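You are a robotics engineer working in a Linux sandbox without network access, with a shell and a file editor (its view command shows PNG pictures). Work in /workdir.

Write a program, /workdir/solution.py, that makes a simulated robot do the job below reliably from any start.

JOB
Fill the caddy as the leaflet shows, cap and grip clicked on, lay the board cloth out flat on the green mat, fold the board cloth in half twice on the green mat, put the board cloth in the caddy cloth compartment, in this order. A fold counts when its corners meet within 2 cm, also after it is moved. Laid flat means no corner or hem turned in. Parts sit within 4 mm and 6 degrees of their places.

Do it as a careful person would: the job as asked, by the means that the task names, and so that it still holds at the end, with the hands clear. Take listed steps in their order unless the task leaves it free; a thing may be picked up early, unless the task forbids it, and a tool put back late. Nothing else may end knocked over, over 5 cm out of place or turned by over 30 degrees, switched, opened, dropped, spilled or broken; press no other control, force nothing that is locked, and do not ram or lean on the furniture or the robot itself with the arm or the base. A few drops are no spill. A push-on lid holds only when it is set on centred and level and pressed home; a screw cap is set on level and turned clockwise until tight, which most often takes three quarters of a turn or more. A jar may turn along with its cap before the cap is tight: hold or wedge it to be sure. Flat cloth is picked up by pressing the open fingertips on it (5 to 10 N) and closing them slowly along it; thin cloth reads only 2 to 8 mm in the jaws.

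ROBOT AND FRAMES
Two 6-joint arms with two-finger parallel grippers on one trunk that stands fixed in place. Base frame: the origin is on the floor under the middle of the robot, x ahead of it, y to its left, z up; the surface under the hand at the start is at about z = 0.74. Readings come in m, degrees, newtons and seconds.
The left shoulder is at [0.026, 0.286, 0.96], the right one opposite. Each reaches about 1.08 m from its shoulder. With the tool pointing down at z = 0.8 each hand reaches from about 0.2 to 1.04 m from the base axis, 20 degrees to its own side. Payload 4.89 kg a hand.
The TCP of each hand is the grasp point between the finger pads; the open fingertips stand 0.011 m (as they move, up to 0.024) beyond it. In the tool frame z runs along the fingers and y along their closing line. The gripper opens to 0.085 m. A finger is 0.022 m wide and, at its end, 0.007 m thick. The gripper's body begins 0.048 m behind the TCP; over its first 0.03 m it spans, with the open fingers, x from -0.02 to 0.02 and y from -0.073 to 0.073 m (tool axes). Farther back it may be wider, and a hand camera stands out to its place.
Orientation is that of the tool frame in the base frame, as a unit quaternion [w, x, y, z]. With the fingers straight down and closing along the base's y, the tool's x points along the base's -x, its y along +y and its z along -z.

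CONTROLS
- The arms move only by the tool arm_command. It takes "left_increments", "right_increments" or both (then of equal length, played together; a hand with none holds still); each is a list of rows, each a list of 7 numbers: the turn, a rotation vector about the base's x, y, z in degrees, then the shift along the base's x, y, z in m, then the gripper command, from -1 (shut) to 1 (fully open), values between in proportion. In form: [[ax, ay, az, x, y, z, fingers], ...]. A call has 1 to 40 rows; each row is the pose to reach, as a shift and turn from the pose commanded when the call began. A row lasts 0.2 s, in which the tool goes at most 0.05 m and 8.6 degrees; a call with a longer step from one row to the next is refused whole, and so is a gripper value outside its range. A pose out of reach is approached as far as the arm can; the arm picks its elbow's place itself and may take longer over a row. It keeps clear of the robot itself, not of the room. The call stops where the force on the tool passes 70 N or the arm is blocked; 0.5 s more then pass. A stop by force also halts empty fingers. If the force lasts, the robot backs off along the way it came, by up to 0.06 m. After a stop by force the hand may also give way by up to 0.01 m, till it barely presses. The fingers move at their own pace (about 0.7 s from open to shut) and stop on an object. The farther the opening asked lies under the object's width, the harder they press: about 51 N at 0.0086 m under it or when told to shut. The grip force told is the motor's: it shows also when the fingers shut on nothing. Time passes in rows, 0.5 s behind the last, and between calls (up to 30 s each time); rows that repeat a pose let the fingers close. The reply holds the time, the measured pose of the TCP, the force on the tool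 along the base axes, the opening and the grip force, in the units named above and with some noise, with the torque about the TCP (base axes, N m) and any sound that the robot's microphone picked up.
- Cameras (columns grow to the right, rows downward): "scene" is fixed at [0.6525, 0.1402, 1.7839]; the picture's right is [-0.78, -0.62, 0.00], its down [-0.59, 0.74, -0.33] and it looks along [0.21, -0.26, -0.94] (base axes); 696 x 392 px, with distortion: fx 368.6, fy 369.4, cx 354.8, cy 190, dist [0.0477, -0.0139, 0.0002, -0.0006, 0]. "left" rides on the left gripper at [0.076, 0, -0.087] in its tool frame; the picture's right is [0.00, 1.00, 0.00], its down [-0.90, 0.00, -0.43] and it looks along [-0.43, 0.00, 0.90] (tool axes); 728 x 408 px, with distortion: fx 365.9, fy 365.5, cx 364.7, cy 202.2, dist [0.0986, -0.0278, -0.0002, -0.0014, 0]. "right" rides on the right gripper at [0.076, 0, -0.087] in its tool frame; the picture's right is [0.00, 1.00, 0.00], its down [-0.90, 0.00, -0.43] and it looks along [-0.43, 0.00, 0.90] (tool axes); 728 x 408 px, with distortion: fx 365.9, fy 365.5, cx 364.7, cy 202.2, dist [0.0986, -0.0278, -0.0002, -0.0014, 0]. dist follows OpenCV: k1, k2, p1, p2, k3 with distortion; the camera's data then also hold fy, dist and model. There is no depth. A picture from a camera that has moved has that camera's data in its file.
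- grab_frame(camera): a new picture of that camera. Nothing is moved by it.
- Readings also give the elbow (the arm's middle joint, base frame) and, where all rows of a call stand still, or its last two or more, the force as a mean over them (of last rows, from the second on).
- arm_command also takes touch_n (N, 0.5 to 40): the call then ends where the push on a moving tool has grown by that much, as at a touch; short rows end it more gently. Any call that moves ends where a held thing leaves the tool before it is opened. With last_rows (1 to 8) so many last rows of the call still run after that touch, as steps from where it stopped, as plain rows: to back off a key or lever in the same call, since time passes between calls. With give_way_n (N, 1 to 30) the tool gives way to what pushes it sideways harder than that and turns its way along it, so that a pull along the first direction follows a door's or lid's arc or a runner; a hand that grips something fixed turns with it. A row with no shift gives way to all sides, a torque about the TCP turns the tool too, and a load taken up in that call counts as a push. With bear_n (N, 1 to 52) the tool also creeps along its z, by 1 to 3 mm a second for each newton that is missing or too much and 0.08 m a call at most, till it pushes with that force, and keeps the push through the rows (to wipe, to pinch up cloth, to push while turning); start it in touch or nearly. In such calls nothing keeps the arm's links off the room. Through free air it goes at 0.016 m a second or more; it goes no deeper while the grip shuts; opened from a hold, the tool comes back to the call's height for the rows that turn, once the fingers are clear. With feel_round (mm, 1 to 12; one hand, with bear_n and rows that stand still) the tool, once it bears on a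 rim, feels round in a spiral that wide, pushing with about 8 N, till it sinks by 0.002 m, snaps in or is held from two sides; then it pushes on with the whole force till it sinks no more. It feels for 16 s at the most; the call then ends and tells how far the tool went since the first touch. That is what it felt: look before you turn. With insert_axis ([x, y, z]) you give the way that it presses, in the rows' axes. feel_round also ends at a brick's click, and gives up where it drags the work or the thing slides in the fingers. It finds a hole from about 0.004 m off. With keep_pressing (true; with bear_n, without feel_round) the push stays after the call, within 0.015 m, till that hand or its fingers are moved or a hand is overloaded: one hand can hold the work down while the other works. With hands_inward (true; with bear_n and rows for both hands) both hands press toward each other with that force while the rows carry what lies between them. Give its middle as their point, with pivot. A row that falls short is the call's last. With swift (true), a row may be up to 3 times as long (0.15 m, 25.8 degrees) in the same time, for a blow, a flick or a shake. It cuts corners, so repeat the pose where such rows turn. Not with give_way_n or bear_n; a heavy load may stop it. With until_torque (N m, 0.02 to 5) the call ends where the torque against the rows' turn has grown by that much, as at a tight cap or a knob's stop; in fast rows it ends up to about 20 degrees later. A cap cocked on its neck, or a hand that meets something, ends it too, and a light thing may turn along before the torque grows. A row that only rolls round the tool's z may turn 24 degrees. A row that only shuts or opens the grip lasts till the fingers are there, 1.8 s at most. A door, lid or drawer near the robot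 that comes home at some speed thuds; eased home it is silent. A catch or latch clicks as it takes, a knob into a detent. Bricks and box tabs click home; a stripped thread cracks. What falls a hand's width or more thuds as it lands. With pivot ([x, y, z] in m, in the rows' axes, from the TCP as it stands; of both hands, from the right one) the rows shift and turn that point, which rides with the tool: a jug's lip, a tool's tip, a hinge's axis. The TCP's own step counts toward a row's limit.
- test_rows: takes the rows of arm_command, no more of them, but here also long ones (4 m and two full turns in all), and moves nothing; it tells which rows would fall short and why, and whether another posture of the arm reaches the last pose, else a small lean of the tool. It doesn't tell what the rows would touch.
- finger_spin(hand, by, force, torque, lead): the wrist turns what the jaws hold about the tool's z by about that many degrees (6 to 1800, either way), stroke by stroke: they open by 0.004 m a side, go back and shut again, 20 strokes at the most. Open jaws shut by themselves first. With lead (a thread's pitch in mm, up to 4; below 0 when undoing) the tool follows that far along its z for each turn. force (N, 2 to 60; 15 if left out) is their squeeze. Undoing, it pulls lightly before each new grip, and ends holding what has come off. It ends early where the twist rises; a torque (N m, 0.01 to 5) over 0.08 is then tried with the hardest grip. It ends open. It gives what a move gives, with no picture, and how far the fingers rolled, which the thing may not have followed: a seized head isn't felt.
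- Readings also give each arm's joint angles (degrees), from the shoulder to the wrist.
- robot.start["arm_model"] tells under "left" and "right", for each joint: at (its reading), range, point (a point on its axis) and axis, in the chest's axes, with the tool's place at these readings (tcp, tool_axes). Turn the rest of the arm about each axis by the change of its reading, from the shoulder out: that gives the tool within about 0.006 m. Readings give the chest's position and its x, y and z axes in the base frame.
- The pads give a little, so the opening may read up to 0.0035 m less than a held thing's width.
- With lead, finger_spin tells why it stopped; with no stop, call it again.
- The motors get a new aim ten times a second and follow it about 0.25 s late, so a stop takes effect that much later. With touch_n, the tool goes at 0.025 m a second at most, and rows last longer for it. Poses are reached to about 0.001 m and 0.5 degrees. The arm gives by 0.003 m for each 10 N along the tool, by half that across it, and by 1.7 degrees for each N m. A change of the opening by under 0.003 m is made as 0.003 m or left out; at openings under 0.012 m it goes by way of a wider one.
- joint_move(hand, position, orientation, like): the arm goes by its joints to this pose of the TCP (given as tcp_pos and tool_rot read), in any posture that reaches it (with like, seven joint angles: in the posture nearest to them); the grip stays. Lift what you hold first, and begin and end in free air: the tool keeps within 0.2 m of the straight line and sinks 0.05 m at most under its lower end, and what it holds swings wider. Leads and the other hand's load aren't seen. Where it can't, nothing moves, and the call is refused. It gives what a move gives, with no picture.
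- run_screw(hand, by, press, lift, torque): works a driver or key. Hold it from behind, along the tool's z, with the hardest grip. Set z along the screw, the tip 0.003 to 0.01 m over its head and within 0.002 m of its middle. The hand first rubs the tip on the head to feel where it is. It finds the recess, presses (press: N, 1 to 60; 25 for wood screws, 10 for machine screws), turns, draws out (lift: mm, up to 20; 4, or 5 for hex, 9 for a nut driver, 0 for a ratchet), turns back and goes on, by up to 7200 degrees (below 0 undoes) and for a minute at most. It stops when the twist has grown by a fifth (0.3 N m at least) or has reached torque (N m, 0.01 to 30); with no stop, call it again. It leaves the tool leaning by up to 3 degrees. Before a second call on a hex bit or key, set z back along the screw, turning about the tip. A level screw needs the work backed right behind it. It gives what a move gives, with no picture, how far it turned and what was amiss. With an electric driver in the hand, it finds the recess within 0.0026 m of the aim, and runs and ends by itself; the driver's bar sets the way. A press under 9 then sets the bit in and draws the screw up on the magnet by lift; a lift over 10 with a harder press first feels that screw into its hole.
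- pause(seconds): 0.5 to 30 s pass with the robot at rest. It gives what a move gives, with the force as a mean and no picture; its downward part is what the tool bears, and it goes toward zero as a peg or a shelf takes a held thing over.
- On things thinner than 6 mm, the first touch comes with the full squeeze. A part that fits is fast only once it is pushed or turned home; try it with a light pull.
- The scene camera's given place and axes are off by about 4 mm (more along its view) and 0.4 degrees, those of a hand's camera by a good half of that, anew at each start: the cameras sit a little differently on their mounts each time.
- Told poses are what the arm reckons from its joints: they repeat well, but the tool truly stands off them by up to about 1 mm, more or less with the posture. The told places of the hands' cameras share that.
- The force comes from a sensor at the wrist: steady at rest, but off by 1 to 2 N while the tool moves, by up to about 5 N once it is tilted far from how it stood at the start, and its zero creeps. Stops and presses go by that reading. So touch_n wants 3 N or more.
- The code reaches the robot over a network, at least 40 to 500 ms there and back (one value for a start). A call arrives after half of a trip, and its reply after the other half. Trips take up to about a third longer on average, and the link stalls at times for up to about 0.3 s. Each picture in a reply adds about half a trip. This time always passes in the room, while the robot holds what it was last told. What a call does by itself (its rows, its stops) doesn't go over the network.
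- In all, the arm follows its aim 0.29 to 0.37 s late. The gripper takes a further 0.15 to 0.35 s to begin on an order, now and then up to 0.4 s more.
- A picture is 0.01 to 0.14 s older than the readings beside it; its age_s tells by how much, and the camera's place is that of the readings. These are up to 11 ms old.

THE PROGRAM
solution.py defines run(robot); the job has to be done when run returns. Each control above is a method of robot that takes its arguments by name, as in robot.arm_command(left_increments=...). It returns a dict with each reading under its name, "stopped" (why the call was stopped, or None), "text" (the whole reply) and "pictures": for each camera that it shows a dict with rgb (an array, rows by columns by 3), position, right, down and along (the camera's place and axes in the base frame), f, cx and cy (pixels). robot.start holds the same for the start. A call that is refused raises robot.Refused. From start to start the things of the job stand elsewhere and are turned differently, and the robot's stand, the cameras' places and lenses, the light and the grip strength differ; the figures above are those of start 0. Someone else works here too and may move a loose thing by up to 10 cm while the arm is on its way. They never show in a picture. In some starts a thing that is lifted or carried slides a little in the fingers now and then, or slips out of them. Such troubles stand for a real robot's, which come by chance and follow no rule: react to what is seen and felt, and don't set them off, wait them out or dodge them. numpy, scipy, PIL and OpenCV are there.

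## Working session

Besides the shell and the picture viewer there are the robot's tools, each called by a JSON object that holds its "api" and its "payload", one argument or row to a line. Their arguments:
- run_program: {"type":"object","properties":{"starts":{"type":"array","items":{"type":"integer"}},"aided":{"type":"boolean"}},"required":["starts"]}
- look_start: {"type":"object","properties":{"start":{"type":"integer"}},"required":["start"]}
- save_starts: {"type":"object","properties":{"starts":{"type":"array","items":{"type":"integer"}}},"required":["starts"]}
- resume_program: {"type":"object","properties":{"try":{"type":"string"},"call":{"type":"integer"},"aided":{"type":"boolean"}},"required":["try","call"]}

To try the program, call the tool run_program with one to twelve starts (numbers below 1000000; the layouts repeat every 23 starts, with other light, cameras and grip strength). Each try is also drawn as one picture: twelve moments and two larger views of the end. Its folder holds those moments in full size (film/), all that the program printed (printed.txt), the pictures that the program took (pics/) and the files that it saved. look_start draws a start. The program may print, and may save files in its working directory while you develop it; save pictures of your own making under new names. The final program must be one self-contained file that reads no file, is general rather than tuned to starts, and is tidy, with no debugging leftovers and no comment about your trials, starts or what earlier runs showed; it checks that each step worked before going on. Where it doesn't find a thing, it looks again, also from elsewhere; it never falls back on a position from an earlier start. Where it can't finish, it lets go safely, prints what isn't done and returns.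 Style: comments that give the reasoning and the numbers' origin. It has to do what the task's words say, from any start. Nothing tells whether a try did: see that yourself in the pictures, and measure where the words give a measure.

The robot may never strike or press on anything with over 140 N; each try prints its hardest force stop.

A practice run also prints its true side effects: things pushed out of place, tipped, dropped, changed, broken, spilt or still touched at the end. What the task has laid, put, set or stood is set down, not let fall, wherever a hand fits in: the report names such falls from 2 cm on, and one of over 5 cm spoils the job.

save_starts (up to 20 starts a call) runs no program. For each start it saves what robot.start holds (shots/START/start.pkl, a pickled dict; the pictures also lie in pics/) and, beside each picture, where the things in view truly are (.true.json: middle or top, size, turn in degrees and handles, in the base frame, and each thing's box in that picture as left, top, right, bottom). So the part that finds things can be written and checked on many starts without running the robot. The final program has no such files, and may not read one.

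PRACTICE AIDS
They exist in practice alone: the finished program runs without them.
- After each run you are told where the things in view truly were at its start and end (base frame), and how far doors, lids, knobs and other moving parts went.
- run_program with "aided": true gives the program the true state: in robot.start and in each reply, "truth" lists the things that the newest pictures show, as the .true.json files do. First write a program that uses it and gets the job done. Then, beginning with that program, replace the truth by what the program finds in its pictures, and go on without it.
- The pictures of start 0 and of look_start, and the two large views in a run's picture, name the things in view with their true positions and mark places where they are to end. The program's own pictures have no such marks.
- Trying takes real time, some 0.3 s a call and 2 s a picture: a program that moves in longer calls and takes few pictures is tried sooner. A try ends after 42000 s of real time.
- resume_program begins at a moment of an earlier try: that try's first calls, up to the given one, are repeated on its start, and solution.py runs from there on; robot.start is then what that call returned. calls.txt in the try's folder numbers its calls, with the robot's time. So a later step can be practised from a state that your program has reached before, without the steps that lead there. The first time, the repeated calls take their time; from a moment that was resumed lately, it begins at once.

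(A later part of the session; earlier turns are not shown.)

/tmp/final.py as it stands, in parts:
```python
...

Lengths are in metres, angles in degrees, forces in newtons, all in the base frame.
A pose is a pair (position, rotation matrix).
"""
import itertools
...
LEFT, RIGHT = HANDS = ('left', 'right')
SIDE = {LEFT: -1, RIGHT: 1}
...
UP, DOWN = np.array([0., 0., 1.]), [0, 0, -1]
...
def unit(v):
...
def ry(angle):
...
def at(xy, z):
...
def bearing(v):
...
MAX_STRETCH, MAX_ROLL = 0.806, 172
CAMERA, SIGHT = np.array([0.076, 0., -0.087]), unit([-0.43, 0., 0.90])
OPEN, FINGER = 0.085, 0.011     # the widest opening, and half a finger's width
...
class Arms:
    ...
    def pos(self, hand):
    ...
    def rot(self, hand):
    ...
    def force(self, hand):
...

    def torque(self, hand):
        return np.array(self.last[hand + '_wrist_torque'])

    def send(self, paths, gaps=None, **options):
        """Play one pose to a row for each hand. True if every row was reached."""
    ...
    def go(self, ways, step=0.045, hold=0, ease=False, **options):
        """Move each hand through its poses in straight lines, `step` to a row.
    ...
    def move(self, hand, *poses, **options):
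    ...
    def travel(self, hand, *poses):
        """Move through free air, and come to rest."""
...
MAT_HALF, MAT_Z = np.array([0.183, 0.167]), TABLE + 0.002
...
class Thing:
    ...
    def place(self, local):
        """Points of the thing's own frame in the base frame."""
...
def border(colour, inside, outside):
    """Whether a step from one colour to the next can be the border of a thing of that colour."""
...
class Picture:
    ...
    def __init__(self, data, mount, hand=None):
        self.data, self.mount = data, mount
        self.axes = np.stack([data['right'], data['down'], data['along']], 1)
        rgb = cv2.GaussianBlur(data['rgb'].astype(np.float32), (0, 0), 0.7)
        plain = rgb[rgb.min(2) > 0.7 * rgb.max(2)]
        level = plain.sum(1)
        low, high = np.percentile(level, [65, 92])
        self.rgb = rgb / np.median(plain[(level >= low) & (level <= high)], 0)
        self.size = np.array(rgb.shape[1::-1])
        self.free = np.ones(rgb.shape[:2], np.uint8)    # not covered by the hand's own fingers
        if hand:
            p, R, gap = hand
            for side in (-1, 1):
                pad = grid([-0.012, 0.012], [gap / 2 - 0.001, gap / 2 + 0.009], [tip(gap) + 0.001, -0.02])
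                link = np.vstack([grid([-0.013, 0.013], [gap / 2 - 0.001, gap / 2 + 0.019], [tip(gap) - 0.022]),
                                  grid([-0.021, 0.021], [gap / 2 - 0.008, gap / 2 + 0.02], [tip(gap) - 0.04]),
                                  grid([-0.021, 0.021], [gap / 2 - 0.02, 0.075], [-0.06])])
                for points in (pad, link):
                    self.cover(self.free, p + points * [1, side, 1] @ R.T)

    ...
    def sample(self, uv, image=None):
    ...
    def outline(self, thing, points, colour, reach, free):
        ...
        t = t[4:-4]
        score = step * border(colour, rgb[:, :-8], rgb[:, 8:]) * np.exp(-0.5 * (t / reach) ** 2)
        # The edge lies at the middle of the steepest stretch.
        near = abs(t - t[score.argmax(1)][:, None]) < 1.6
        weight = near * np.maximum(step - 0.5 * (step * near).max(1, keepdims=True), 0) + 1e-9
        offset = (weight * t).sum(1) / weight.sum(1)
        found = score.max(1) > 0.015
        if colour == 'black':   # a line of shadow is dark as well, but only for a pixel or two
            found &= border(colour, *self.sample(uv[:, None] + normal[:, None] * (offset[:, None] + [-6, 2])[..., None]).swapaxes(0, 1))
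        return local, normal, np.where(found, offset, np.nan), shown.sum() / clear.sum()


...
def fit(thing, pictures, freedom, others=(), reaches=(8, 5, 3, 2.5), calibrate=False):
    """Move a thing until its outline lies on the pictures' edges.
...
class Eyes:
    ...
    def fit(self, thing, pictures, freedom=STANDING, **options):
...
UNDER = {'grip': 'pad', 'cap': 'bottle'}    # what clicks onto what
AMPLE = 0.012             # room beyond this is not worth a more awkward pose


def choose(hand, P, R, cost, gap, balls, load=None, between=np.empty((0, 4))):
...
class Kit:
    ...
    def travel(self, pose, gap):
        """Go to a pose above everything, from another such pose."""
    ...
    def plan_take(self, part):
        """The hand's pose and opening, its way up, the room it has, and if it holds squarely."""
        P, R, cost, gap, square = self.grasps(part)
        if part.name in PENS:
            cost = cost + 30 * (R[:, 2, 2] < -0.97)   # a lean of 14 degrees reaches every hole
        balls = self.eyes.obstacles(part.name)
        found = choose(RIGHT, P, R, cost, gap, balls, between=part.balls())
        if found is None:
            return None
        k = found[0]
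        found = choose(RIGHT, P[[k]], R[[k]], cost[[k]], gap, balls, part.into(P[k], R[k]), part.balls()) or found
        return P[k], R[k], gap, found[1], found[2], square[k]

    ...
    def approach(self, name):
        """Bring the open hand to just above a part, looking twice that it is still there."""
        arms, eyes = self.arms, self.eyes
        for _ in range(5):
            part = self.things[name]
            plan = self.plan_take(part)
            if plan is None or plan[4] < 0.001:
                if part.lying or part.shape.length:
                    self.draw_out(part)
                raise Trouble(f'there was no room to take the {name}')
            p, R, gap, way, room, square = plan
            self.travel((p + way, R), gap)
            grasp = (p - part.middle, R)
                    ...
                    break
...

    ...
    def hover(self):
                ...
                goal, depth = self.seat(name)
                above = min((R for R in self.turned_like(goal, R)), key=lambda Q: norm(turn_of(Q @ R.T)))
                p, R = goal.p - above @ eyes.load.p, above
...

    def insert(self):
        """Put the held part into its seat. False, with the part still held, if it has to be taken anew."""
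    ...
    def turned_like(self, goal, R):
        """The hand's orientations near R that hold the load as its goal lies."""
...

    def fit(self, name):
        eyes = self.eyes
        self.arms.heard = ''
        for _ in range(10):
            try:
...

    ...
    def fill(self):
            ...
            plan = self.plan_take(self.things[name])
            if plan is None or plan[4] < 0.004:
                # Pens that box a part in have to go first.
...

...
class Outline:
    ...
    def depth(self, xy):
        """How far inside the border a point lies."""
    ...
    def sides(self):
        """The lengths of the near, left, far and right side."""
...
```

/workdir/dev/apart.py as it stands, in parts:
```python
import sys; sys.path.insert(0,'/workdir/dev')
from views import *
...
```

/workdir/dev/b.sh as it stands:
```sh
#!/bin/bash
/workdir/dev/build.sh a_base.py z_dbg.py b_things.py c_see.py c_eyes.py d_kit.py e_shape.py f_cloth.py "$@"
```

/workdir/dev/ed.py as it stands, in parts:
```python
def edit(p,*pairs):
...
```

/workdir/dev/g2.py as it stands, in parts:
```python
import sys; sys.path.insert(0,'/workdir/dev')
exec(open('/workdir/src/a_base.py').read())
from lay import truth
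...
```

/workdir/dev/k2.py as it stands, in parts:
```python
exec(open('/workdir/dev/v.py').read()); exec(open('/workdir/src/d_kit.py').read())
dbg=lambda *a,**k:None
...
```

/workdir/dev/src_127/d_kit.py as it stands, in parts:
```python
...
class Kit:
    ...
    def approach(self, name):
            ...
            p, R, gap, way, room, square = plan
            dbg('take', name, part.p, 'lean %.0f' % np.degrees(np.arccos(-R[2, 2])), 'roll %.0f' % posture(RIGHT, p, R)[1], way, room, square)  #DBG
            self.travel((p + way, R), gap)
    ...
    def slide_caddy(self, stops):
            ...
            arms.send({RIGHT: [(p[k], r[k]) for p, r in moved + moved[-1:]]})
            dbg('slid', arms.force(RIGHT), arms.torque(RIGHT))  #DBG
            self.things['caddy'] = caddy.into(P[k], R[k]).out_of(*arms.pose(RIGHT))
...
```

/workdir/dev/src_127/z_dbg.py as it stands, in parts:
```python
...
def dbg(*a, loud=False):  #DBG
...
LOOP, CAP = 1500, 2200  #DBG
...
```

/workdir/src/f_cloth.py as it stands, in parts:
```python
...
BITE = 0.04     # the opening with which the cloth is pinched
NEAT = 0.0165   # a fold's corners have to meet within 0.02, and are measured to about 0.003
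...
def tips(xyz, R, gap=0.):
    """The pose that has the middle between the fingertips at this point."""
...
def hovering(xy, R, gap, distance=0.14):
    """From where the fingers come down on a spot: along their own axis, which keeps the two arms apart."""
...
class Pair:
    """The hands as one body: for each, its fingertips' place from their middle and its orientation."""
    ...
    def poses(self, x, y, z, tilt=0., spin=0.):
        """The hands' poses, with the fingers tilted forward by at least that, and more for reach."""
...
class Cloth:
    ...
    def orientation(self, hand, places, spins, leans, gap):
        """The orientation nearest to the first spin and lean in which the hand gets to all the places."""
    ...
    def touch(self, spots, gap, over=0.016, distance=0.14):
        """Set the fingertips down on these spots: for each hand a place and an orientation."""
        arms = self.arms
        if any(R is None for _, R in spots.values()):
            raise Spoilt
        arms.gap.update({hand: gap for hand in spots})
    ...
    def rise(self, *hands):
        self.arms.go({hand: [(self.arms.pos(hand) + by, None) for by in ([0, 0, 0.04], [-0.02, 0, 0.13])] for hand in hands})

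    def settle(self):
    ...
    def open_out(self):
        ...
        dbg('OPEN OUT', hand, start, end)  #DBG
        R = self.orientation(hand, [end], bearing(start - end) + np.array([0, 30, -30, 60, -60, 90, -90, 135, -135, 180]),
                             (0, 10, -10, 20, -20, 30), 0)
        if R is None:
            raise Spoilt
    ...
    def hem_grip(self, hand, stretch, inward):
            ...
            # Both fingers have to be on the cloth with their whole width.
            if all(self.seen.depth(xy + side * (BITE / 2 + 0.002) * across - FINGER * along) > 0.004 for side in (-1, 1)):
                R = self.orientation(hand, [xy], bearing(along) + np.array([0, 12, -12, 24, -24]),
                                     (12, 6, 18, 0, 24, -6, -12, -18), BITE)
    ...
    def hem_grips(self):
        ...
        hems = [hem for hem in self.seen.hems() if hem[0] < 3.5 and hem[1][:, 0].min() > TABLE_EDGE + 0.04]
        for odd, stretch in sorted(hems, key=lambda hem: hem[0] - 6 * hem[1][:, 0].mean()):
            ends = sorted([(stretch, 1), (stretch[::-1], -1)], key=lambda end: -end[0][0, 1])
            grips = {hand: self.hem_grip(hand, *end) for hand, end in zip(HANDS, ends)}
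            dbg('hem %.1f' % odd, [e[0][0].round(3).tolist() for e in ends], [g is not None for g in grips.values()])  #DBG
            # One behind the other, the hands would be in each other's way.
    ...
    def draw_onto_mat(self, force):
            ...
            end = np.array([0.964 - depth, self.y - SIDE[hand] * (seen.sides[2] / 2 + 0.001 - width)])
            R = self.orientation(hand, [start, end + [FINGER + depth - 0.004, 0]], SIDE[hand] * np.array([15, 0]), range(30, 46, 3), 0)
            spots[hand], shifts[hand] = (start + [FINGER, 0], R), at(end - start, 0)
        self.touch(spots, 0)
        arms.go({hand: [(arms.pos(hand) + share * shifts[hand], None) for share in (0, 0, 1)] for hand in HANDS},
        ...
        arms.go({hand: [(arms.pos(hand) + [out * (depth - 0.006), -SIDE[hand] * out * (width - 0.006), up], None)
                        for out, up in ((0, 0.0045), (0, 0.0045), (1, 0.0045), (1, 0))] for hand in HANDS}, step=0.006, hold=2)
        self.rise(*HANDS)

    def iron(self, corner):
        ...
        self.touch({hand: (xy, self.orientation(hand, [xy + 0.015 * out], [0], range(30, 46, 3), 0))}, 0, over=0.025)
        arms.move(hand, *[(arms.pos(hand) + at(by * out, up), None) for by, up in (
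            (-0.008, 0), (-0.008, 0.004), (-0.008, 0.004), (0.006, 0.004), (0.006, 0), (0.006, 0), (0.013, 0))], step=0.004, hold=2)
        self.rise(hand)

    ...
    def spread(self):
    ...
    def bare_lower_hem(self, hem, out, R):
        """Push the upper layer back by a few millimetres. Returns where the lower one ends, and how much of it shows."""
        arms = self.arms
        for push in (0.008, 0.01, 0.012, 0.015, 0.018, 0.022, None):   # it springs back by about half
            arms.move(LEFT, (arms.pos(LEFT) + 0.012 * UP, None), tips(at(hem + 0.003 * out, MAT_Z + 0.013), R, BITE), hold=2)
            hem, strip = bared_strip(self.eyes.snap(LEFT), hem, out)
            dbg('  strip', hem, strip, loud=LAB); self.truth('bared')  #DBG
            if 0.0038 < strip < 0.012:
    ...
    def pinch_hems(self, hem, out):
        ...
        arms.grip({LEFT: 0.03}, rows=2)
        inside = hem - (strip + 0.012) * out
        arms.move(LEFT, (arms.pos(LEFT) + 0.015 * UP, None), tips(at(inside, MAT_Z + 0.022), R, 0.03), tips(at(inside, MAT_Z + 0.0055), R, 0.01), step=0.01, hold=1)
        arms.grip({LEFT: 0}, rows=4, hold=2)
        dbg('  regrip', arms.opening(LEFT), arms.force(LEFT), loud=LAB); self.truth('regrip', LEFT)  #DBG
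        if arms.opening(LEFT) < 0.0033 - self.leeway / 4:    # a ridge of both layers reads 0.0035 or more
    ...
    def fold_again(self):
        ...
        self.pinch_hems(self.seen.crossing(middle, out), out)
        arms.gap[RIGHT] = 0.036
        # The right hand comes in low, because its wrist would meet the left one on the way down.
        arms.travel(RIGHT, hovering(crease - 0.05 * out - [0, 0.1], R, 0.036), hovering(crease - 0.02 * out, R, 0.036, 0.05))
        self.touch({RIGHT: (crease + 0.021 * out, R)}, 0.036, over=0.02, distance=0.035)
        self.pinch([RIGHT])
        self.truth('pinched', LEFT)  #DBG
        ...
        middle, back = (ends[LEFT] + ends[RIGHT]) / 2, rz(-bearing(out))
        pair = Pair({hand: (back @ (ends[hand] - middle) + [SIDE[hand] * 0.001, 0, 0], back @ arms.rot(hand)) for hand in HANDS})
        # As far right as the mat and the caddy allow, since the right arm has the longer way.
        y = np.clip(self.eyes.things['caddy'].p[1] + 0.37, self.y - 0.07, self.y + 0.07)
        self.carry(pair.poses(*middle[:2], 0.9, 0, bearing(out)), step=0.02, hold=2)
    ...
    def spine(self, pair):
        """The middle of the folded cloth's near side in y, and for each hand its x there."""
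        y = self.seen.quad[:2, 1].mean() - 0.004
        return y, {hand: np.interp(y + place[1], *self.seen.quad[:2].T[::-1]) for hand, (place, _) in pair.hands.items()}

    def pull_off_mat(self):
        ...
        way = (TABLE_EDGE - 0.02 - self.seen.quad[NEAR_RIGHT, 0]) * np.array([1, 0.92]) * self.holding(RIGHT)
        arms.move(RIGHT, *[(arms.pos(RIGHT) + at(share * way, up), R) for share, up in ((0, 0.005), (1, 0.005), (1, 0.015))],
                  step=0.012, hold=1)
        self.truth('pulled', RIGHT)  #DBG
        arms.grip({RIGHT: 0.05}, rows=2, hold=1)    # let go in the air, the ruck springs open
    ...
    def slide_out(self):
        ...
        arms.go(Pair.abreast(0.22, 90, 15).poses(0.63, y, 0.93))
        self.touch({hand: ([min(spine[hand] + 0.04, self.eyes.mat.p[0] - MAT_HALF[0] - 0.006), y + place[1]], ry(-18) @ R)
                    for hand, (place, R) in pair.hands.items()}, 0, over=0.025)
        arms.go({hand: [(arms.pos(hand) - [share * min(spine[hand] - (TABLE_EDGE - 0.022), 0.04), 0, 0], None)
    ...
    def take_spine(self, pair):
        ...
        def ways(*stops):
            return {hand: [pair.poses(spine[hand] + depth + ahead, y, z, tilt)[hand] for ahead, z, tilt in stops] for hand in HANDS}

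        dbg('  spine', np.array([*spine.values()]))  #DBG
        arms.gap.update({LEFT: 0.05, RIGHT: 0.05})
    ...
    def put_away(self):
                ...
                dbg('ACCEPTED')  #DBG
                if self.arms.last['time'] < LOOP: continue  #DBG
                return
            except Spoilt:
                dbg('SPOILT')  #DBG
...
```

{"api": "resume_program", "payload": {
  "try": "101_start158",
  "call": 290,
  "aided": true
}}

```text
start 158: the program ran to its end; ended at 738 s after 66 calls; force stops 0; side effects: none; picture: runs/129_start158/film.png
truly, at the start (base frame, m): kit caddy middle [0.876, -0.032, 0.76], turned -152.0 degrees; kit pen middle [0.945, -0.428, 0.812], turned -90.0 degrees; kit pen middle [0.945, -0.336, 0.812], turned -90.0 degrees; kit pen middle [0.945, -0.474, 0.812], turned -90.0 degrees; kit pen middle [0.945, -0.382, 0.812], turned -90.0 degrees; cleaner bottle middle [1.022, -0.536, 0.798], turned -98.0 degrees; eraser pad middle [0.681, -0.345, 0.751], turned 91.0 degrees; spray cap middle [0.875, -0.475, 0.755], turned 24.0 degrees; eraser grip middle [0.797, -0.384, 0.751], turned 154.0 degrees; board cloth middle [0.835, 0.378, 0.76], its own corners [[0.767, 0.287, 0.741], [0.861, 0.357, 0.741], [0.846, 0.514, 0.741], [0.879, 0.317, 0.75]], 21% lying open; green mat top [0.835, 0.108, 0.742], turned -90.0 degrees; caddy cloth compartment top [0.852, 0.015, 0.747], turned -152.0 degrees
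truly, at the end (base frame, m): kit caddy middle [0.754, -0.293, 0.758], turned -90.0 degrees; kit pen middle [0.888, -0.21, 0.812], turned 23.0 degrees; kit pen middle [0.888, -0.246, 0.812], turned 42.0 degrees; kit pen middle [0.888, -0.282, 0.812], turned -1.0 degrees; kit pen middle [0.889, -0.318, 0.812], turned -7.0 degrees; cleaner bottle middle [0.859, -0.366, 0.803], turned -7.0 degrees; eraser pad middle [0.836, -0.258, 0.782], turned 90.0 degrees; spray cap middle [0.859, -0.366, 0.851], turned 108.0 degrees; eraser grip middle [0.836, -0.258, 0.797], turned -90.0 degrees; board cloth middle [0.701, -0.29, 0.748], its own corners [[0.639, -0.216, 0.745], [0.629, -0.22, 0.75], [0.625, -0.221, 0.746], [0.631, -0.222, 0.745]], 27% lying open; green mat top [0.835, 0.108, 0.742], turned -90.0 degrees; caddy cloth compartment top [0.702, -0.294, 0.744], turned -90.0 degrees
turned    -12  -4   0|   -4   3  -4|   -2  -3  -4|   17   4   8| [981. 146. 774.] 31
laid       -5  -1  -3|    3   1  -1|    4  -2   2|   -3   3   3| [820. 153. 746.] 10
FOLD2      -5  -2  -3|    3   1  -1|    4  -2   2|   -3   3   3| [820. 153. 746.] 10
FOLD2 601 est 14 [-8  2  2] [156 150   6] true 10
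  scooped [0.0052] [-0.29 -3.53  6.56]
scooped    -5  -2  -3|    3   1  -1|    4  -2   2|   -3   2   3| [820. 153. 746.] 10
pulled      0   2  -4|    4   0  -2|    2  -4   2|   -6   0   2| [718.  54. 746.] 11
let         0   2  -4|    3   0  -2|    2  -4   2|   -6   0   2| [719.  54. 746.] 10
  let [ 0.5693 -0.0836  0.5747  0.0584]
  slid [0.574  0.5697] [array([1.96, 0.68, 7.82]), array([1.86, 0.3 , 7.44])]
slid        1   2  -4|    3   0  -2|    2  -3   2|   -6   1   2| [709.  57. 746.] 10
edge        1   2  -4|    3   0  -2|    2  -3   2|   -6   1   2| [709.  57. 746.] 10
edge 667 est 12 [-9 -1  7] [149 149  10] true 10
faces       1   2  -3|    3   0  -1|    2  -4   2|   -5   1   3| [709.  57. 746.] 9
taken     -12   1  -2|   -3  -3  -6|    0  -2  -2|   14   4   8| [690.  55. 786.] 28
over      -12   1  -1|   -3  -3  -5|    0  -2  -2|   14   4   7| [ 642. -225.  794.] 27
dragged    -7  -2   2|   -6  -2  -1|    2  -1  -1|   10   4  -1| [ 629. -221.  746.] 18
STOWED     -2   0   4|   -6  -1   0|    0  -2  -2|    8   4  -2| [ 631. -220.  746.] 15
STOWED 738 est 13 [-3 -2  6] [154 151   2] true 15
```

```bash
cd /workdir && cat > /tmp/e2.py <<'EOF'
import sys; sys.path.insert(0,'/workdir/dev')
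from ed import *
edit('a_base.py',
('''Lengths are in metres, angles in degrees, forces in newtons, all in the base frame.
A pose is a pair (position, rotation matrix).
''','''The right hand fills the caddy and slides it off the mat; its camera finds each part by
fitting the part's outline to the pictures. Both hands then spread the cloth, fold it twice
by letting it hang double, and draw it into its compartment. Every stage is measured in a
picture, and a cloth that has not come out neat is spread anew.

Lengths are in metres, angles in degrees, forces in newtons, all in the base frame.
A pose is a pair (position, rotation matrix).
'''),
("CAMERA, SIGHT = np.array([0.076, 0., -0.087]), unit([-0.43, 0., 0.90])","CAMERA = np.array([0.076, 0., -0.087])  # in the tool's frame"),
('''    def torque(self, hand):
        return np.array(self.last[hand + '_wrist_torque'])

''',''),
)
edit('c_see.py',
("        self.size = np.array(rgb.shape[1::-1])\n",""),
('''            found &= border(colour, *self.sample(uv[:, None] + normal[:, None] * (offset[:, None] + [-6, 2])[..., None]).swapaxes(0, 1))
''','''            sides = self.sample(uv[:, None] + normal[:, None] * (offset[:, None] + [-6, 2])[..., None])
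            found &= border(colour, *sides.swapaxes(0, 1))
'''))
edit('d_kit.py',
("dbg('slid', arms.force(RIGHT), arms.torque(RIGHT))","dbg('slid', arms.force(RIGHT))"),
('''AMPLE = 0.012             # room beyond this is not worth a more awkward pose
''','''AMPLE = 0.012             # room beyond this is not worth a more awkward pose
Take = namedtuple('Take', 'p R gap way room square')
'''),
("        return P[k], R[k], gap, found[1], found[2], square[k]","        return Take(P[k], R[k], gap, found[1], found[2], square[k])"),
("if plan is None or plan[4] < 0.001:","if plan is None or plan.room < 0.001:"),
("if plan is None or plan[4] < 0.004:","if plan is None or plan.room < 0.004:"),
("            p, R, gap, way, room, square = plan\n","            p, R, gap, way, _, square = plan\n"),
("way, room, square)  #DBG","way, plan.room, square)  #DBG"),
("above = min((R for R in self.turned_like(goal, R)), key","above = min(self.turned_like(goal, R), key"),
('''    def fit(self, name):
        eyes = self.eyes
''','''    def fit(self, name):
        """Put a part into its seat; if it slips or sits badly, find it and take it again."""
        eyes = self.eyes
'''),
)
edit('f_cloth.py',
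('''        self.arms.go({hand: [(self.arms.pos(hand) + by, None) for by in ([0, 0, 0.04], [-0.02, 0, 0.13])] for hand in hands})
''','''        arms = self.arms
        arms.go({hand: [(arms.pos(hand) + by, None) for by in ([0, 0, 0.04], [-0.02, 0, 0.13])] for hand in hands})
'''),
('''        R = self.orientation(hand, [end], bearing(start - end) + np.array([0, 30, -30, 60, -60, 90, -90, 135, -135, 180]),
                             (0, 10, -10, 20, -20, 30), 0)
''','''        spins = bearing(start - end) + np.array([0, 30, -30, 60, -60, 90, -90, 135, -135, 180])
        R = self.orientation(hand, [end], spins, (0, 10, -10, 20, -20, 30), 0)
'''),
('''            if all(self.seen.depth(xy + side * (BITE / 2 + 0.002) * across - FINGER * along) > 0.004 for side in (-1, 1)):
''','''            edges = [xy + side * (BITE / 2 + 0.002) * across - FINGER * along for side in (-1, 1)]
            if min(map(self.seen.depth, edges)) > 0.004:
'''),
("        for odd, stretch in sorted(hems,","        for _, stretch in sorted(hems,"),
("dbg('hem %.1f' % odd,","dbg('hem %.1f' % _,"),
('''            R = self.orientation(hand, [start, end + [FINGER + depth - 0.004, 0]], SIDE[hand] * np.array([15, 0]), range(30, 46, 3), 0)
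''','''            R = self.orientation(hand, [start, end + [FINGER + depth - 0.004, 0]],
                                 SIDE[hand] * np.array([15, 0]), range(30, 46, 3), 0)
'''),
('''                        for out, up in ((0, 0.0045), (0, 0.0045), (1, 0.0045), (1, 0))] for hand in HANDS}, step=0.006, hold=2)
''','''                        for out, up in ((0, 0.0045), (0, 0.0045), (1, 0.0045), (1, 0))]
                 for hand in HANDS}, step=0.006, hold=2)
'''),
('''        arms.move(hand, *[(arms.pos(hand) + at(by * out, up), None) for by, up in (
            (-0.008, 0), (-0.008, 0.004), (-0.008, 0.004), (0.006, 0.004), (0.006, 0), (0.006, 0), (0.013, 0))], step=0.004, hold=2)
''','''        stops = [(-0.008, 0), (-0.008, 0.004), (-0.008, 0.004), (0.006, 0.004), (0.006, 0), (0.006, 0), (0.013, 0)]
        arms.move(hand, *[(arms.pos(hand) + at(by * out, up), None) for by, up in stops], step=0.004, hold=2)
'''),
('''"""Push the upper layer back by a few millimetres. Returns where the lower one ends, and how much of it shows."""''',
 '''"""Push the upper layer back a little. Returns where the lower one ends, and how much of it shows."""'''),
('''            arms.move(LEFT, (arms.pos(LEFT) + 0.012 * UP, None), tips(at(hem + 0.003 * out, MAT_Z + 0.013), R, BITE), hold=2)
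''','''            arms.move(LEFT, (arms.pos(LEFT) + 0.012 * UP, None),
                      tips(at(hem + 0.003 * out, MAT_Z + 0.013), R, BITE), hold=2)
'''),
('''        arms.move(LEFT, (arms.pos(LEFT) + 0.015 * UP, None), tips(at(inside, MAT_Z + 0.022), R, 0.03), tips(at(inside, MAT_Z + 0.0055), R, 0.01), step=0.01, hold=1)
''','''        arms.move(LEFT, (arms.pos(LEFT) + 0.015 * UP, None), tips(at(inside, MAT_Z + 0.022), R, 0.03),
                  tips(at(inside, MAT_Z + 0.0055), R, 0.01), step=0.01, hold=1)
'''),
('''        inside = hem - (strip + 0.012) * out
''','''        # The ridge stays standing, and is taken anew with the hand upright, out of the other one's way.
        inside = hem - (strip + 0.012) * out
'''),
('''        arms.gap[RIGHT] = 0.036
''','''        gap = arms.gap[RIGHT] = 0.036
'''),
('''        arms.travel(RIGHT, hovering(crease - 0.05 * out - [0, 0.1], R, 0.036), hovering(crease - 0.02 * out, R, 0.036, 0.05))
        self.touch({RIGHT: (crease + 0.021 * out, R)}, 0.036, over=0.02, distance=0.035)
''','''        arms.travel(RIGHT, hovering(crease - 0.05 * out - [0, 0.1], R, gap),
                    hovering(crease - 0.02 * out, R, gap, 0.05))
        self.touch({RIGHT: (crease + 0.021 * out, R)}, gap, over=0.02, distance=0.035)
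'''),
('''        pair = Pair({hand: (back @ (ends[hand] - middle) + [SIDE[hand] * 0.001, 0, 0], back @ arms.rot(hand)) for hand in HANDS})
''','''        pair = Pair({hand: (back @ (ends[hand] - middle) + [SIDE[hand] * 0.001, 0, 0], back @ arms.rot(hand))
                     for hand in HANDS})
'''),
('''        y = self.seen.quad[:2, 1].mean() - 0.004
        return y, {hand: np.interp(y + place[1], *self.seen.quad[:2].T[::-1]) for hand, (place, _) in pair.hands.items()}
''','''        xs, ys = self.seen.quad[:2].T
        y = ys.mean() - 0.004
        return y, {hand: np.interp(y + place[1], ys, xs) for hand, (place, _) in pair.hands.items()}
'''),
('''        arms.move(RIGHT, *[(arms.pos(RIGHT) + at(share * way, up), R) for share, up in ((0, 0.005), (1, 0.005), (1, 0.015))],
                  step=0.012, hold=1)
''','''        arms.move(RIGHT, *[(arms.pos(RIGHT) + at(share * way, up), R)
                           for share, up in ((0, 0.005), (1, 0.005), (1, 0.015))], step=0.012, hold=1)
'''),
('''        self.touch({hand: ([min(spine[hand] + 0.04, self.eyes.mat.p[0] - MAT_HALF[0] - 0.006), y + place[1]], ry(-18) @ R)
''','''        bare = self.eyes.mat.p[0] - MAT_HALF[0] - 0.006
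        self.touch({hand: ([min(spine[hand] + 0.04, bare), y + place[1]], ry(-18) @ R)
'''),
('''            return {hand: [pair.poses(spine[hand] + depth + ahead, y, z, tilt)[hand] for ahead, z, tilt in stops] for hand in HANDS}
''','''            return {hand: [pair.poses(spine[hand] + depth + ahead, y, z, tilt)[hand] for ahead, z, tilt in stops]
                    for hand in HANDS}
'''),
)
EOF
python3 /tmp/e2.py && python3 dev/final.py /tmp/final.py && n=$(grep -n 'spreading, folding, stowing' /tmp/final.py | cut -d: -f1) && sed -n "$n,$((n+12))p" /tmp/final.py && sed -n '/def end_grips/,/def hem_grip(/p' /tmp/final.py && sed -n '/def spread/,/def lay/p' /tmp/final.py && sed -n '/def inspect/,/def spine/p' /tmp/final.py && sed -n '/def put_away/,$p' /tmp/final.py; head -5 runs/129_start158/calls.txt; tail -3 runs/129_start158/calls.txt; ls runs/129_start158/pics | tail -4
```

```text
unused globals ['run']
unused methods []
unused attrs set()
2378 lines; long: []
# ---------------------------------------------------------------- spreading, folding, stowing

BITE = 0.04     # the opening with which the cloth is pinched
NEAT = 0.0165   # a fold's corners have to meet within 0.02, and are measured to about 0.003
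PATIENCE = 10000    # seconds after which no further attempt is begun


def tips(xyz, R, gap=0.):
    """The pose that has the middle between the fingertips at this point."""
    return np.array(xyz, float) - tip(gap) * R[:, 2], R


def hovering(xy, R, gap, distance=0.14):
    def end_grips(self):
        """Grips on two opposite corners: only those can lie so far apart."""
        pairs = [(a, b) for a, b in itertools.permutations(self.seen.corners(), 2)
                 if norm(a.xy - b.xy) > 0.355 and a.xy[1] - b.xy[1] > 0.15]
        for ends in sorted(pairs, key=lambda ends: -norm(ends[0].xy - ends[1].xy)):
            grips = {hand: self.corner_grip(hand, corner, 0.028) for hand, corner in zip(HANDS, ends)}
            if None not in grips.values():
                return grips

    def hem_grip(self, hand, stretch, inward):
    def spread(self):
        self.look(self.whereabouts() if self.seen is None else [0.78, self.y], 0.45)
        lays, force, ironed, near_misses = 0, 3, False, 0
        while self.arms.last['time'] < PATIENCE:
            seen, target = self.seen, np.array([0.78, self.y])
            # Blur and a tip's droop take up to 0.007 off a corner, and a hem waves by as much.
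            slack = np.interp(near_misses, [6, 14], [0, 0.0025])
            whole, sharp = abs(seen.sides - CLOTH) < 0.009, seen.missing < 0.007 + slack
            # The near corners will be hidden by the first fold, which turns a kinked one in.
            sharp[:2] = seen.missing[:2] < (0.0065 + slack if ironed else 0.0042)
            lies_open = whole.all() and seen.dent < 0.0075 and self.on_mat()
            if lies_open and sharp.all():
                return
            near_misses += lies_open
            try:
                if lies_open and not ironed and seen.missing.max() < 0.013:
                    ironed = True
                    for corner in np.flatnonzero(~sharp):
                        self.iron(corner)
                elif whole[2] and sharp[2:].all() and seen.quad[2:, 0].max() < 0.87 and seen.area > 0.055:
                    force, ironed = min(force + 2, 9), False    # the fingers may have slid on it the time before
                    self.draw_onto_mat(force)
                elif grips := lays < 5 and (self.hem_grips() or self.end_grips()):
                    lays += 1 if seen.area > 0.06 else 0.5
                    self.hang_and_lay(grips)
                elif not self.tried and seen.middle[1] > self.y:
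                    target = seen.middle
                    target = self.open_out()
                else:
                    lays, target = 0, seen.middle
                    target = self.shake_out()
            except Spoilt:
                self.settle()
            self.look(target, 0.52)
        raise Trouble('no attempt has come out neat')

    # ---- folding

    def lay(self, pair, y, length, end, spin):
    def inspect(self, target, floor, way):
        """Measure the corners of the twice folded cloth, which are on its far side (`way` 1) or near side (-1).

        Returns the hand that looked, the top corner, how far that falls short on the left, and how far
        any two corners are apart.
        """
        hand, mirror = self.look(target, 0.3, floor + 0.004), np.array([way, 1, 1])
        seen = self.seen
        if seen.area > 0.0255 or (abs(seen.sides - 0.148) > 0.025).any():
            raise Spoilt
        corner = at(seen.quad[FAR_LEFT if way > 0 else NEAR_LEFT], TABLE)
        above, beyond = (self.eyes.look(hand, corner + [way * out, out, 0], 90 + 45 * way, 0.3).mirrored(mirror)
                         for out in (0.03, 0.12))
        # From beyond the corner the camera looks into the gaps between the layers.
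        near, z = (corner * mirror)[:2], floor + 0.002
        top, outer = top_corner([above, beyond], near, z), outermost(beyond, near, z)
        # The bottom corner is hidden, but layers that have slid apart make the outline larger than 0.15.
        apart = max(norm(outer - top).max(), gape(beyond, outer[1]), 2 * (max(seen.spans(way)) - 0.1493))
        return hand, top * mirror, outer[:, 1].max() - top[1], apart

    def neaten(self, target):
        """Make sure that the corners meet. If the upper half lies askew, stroke it to the left.

        A stroke away from the spine would only draw the bottom layer back by as much.
        """
        arms = self.arms
        for strokes in range(3):
            hand, top, short, apart = self.inspect(target, MAT_Z, 1)
            if apart < NEAT - 0.001 or short < 0.0065 or strokes == 2:
                break
            stroke = [0, min(short + 0.002, 0.016), 0]      # it springs back a little
            self.touch({hand: (top[:2] + [FINGER - 0.025, -0.025], tool(0, 20))}, 0, over=0.03, distance=0.1)
            arms.move(hand, arms.pose(hand), (arms.pos(hand) + stroke, None), step=0.003, hold=2, **self.pressing(3.5))
            self.rise(hand)
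        if apart > NEAT + self.leeway:
            raise Spoilt

    # ---- stowing

    def spine(self, pair):
    def put_away(self):
        """Spread, fold and stow it. A fold cannot be mended, so after any fault it is spread out anew."""
        self.calibrate()
        troubles = 0
        for attempt in itertools.count():
            self.leeway = np.interp(attempt, [5, 12], [0, 0.02 - NEAT])
            try:
                self.spread()
                self.fold_once()
                self.fold_again()
                self.stow()
                return
            except Spoilt:
                self.settle()
            except (Trouble, self.arms.robot.Refused) as trouble:
                troubles += 1
                if troubles > 3 or self.arms.last['time'] > PATIENCE:
                    raise
                print(f'Looking again, because {trouble}.')
                self.settle()


# ---------------------------------------------------------------- the job

def run(robot):
    arms = Arms(robot)
    eyes = Eyes(arms)
    kit = Kit(arms, eyes)
    cloth = Cloth(arms, eyes, kit)
    undone = ['filling the caddy', 'spreading, folding and stowing the cloth']
    try:
        eyes.survey()
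        kit.fill()
        undone.pop(0)
        kit.park_caddy()
        cloth.put_away()
    except (Trouble, robot.Refused) as trouble:
        print(f'Giving up, because {trouble}. Not done: {"; ".join(undone)}.')
        with suppress(Trouble, robot.Refused):
            if eyes.load:
                kit.unload()
            cloth.settle()
    for hand in HANDS:
        with suppress(Trouble, robot.Refused):
            cloth.park(hand)
1 2.5 s arm_command
2 4.9 s arm_command
3 4.9 s grab_frame
4 8.6 s arm_command
5 13.3 s arm_command
354 736.4 s grab_frame
355 738.2 s arm_command
356 738.3 s grab_frame
402_right.json
402_right.png
404_right.json
404_right.png
```

```bash
cd /workdir && cat > /tmp/e3.py <<'EOF'
import sys; sys.path.insert(0,'/workdir/dev')
from ed import *
edit('f_cloth.py',
('''    def spread(self):
''','''    def spread(self):
        """Make the move that its outline calls for, until it lies on the mat as a full square."""
'''),
("np.interp(attempt, [5, 12], [0, 0.02 - NEAT])","np.interp(attempt, [8, 20], [0, 0.02 - NEAT])"),
('''                if self.arms.last['time'] < LOOP: continue  #DBG
''','''                if self.arms.last['time'] < LOOP: continue  #DBG
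                print(f'The cloth is folded and stowed, at attempt {attempt + 1}.')
'''),
("that the corners meet. If","that the corners meet. If"),
("        # The bottom corner is hidden, but layers that have slid apart make the outline larger than 0.15.\n",
 "        # The bottom corner is hidden, but layers that have slid apart make the outline larger than\n        # half the cloth and its rounded crease, by half as much.\n"),
)
EOF
python3 /tmp/e3.py && sed -i 's/^LOOP, CAP = .*/LOOP, CAP = 0, 0  #DBG/' src/z_dbg.py && python3 dev/final.py && rm -rf dev/src_130 && cp -r src dev/src_130 && cp solution.py dev/final_130.py && grep -n -i -E 'dbg|truth|pickle|open\(|imwrite|start [0-9]|trial' solution.py; grep -h -A1 '^FOLD1' runs/12[57]_start*/log.txt | tr '\n' ' ' | sed 's/FOLD1/\n/g' | grep -v SPOILT | grep -o '\[[^]]*\]' | head -80 | tr -d '[]' | awk '{printf "%d ", $2*1000}'; echo; df -h /workdir | tail -1
```

```text
unused globals ['run']
unused methods []
unused attrs set()
2381 lines; long: []
7 10 8 6 4 7 10 4 5 5 2 7 5 6 5 8 11 8 11 3 5 8 6 7 6 15 13 5 12 8 13 7 10 7 5 6 8 7 6 4 6 2 15 6 5 14 4 14 12 3 11 6 
/dev/vda        252G   21G   62G  25% /
```

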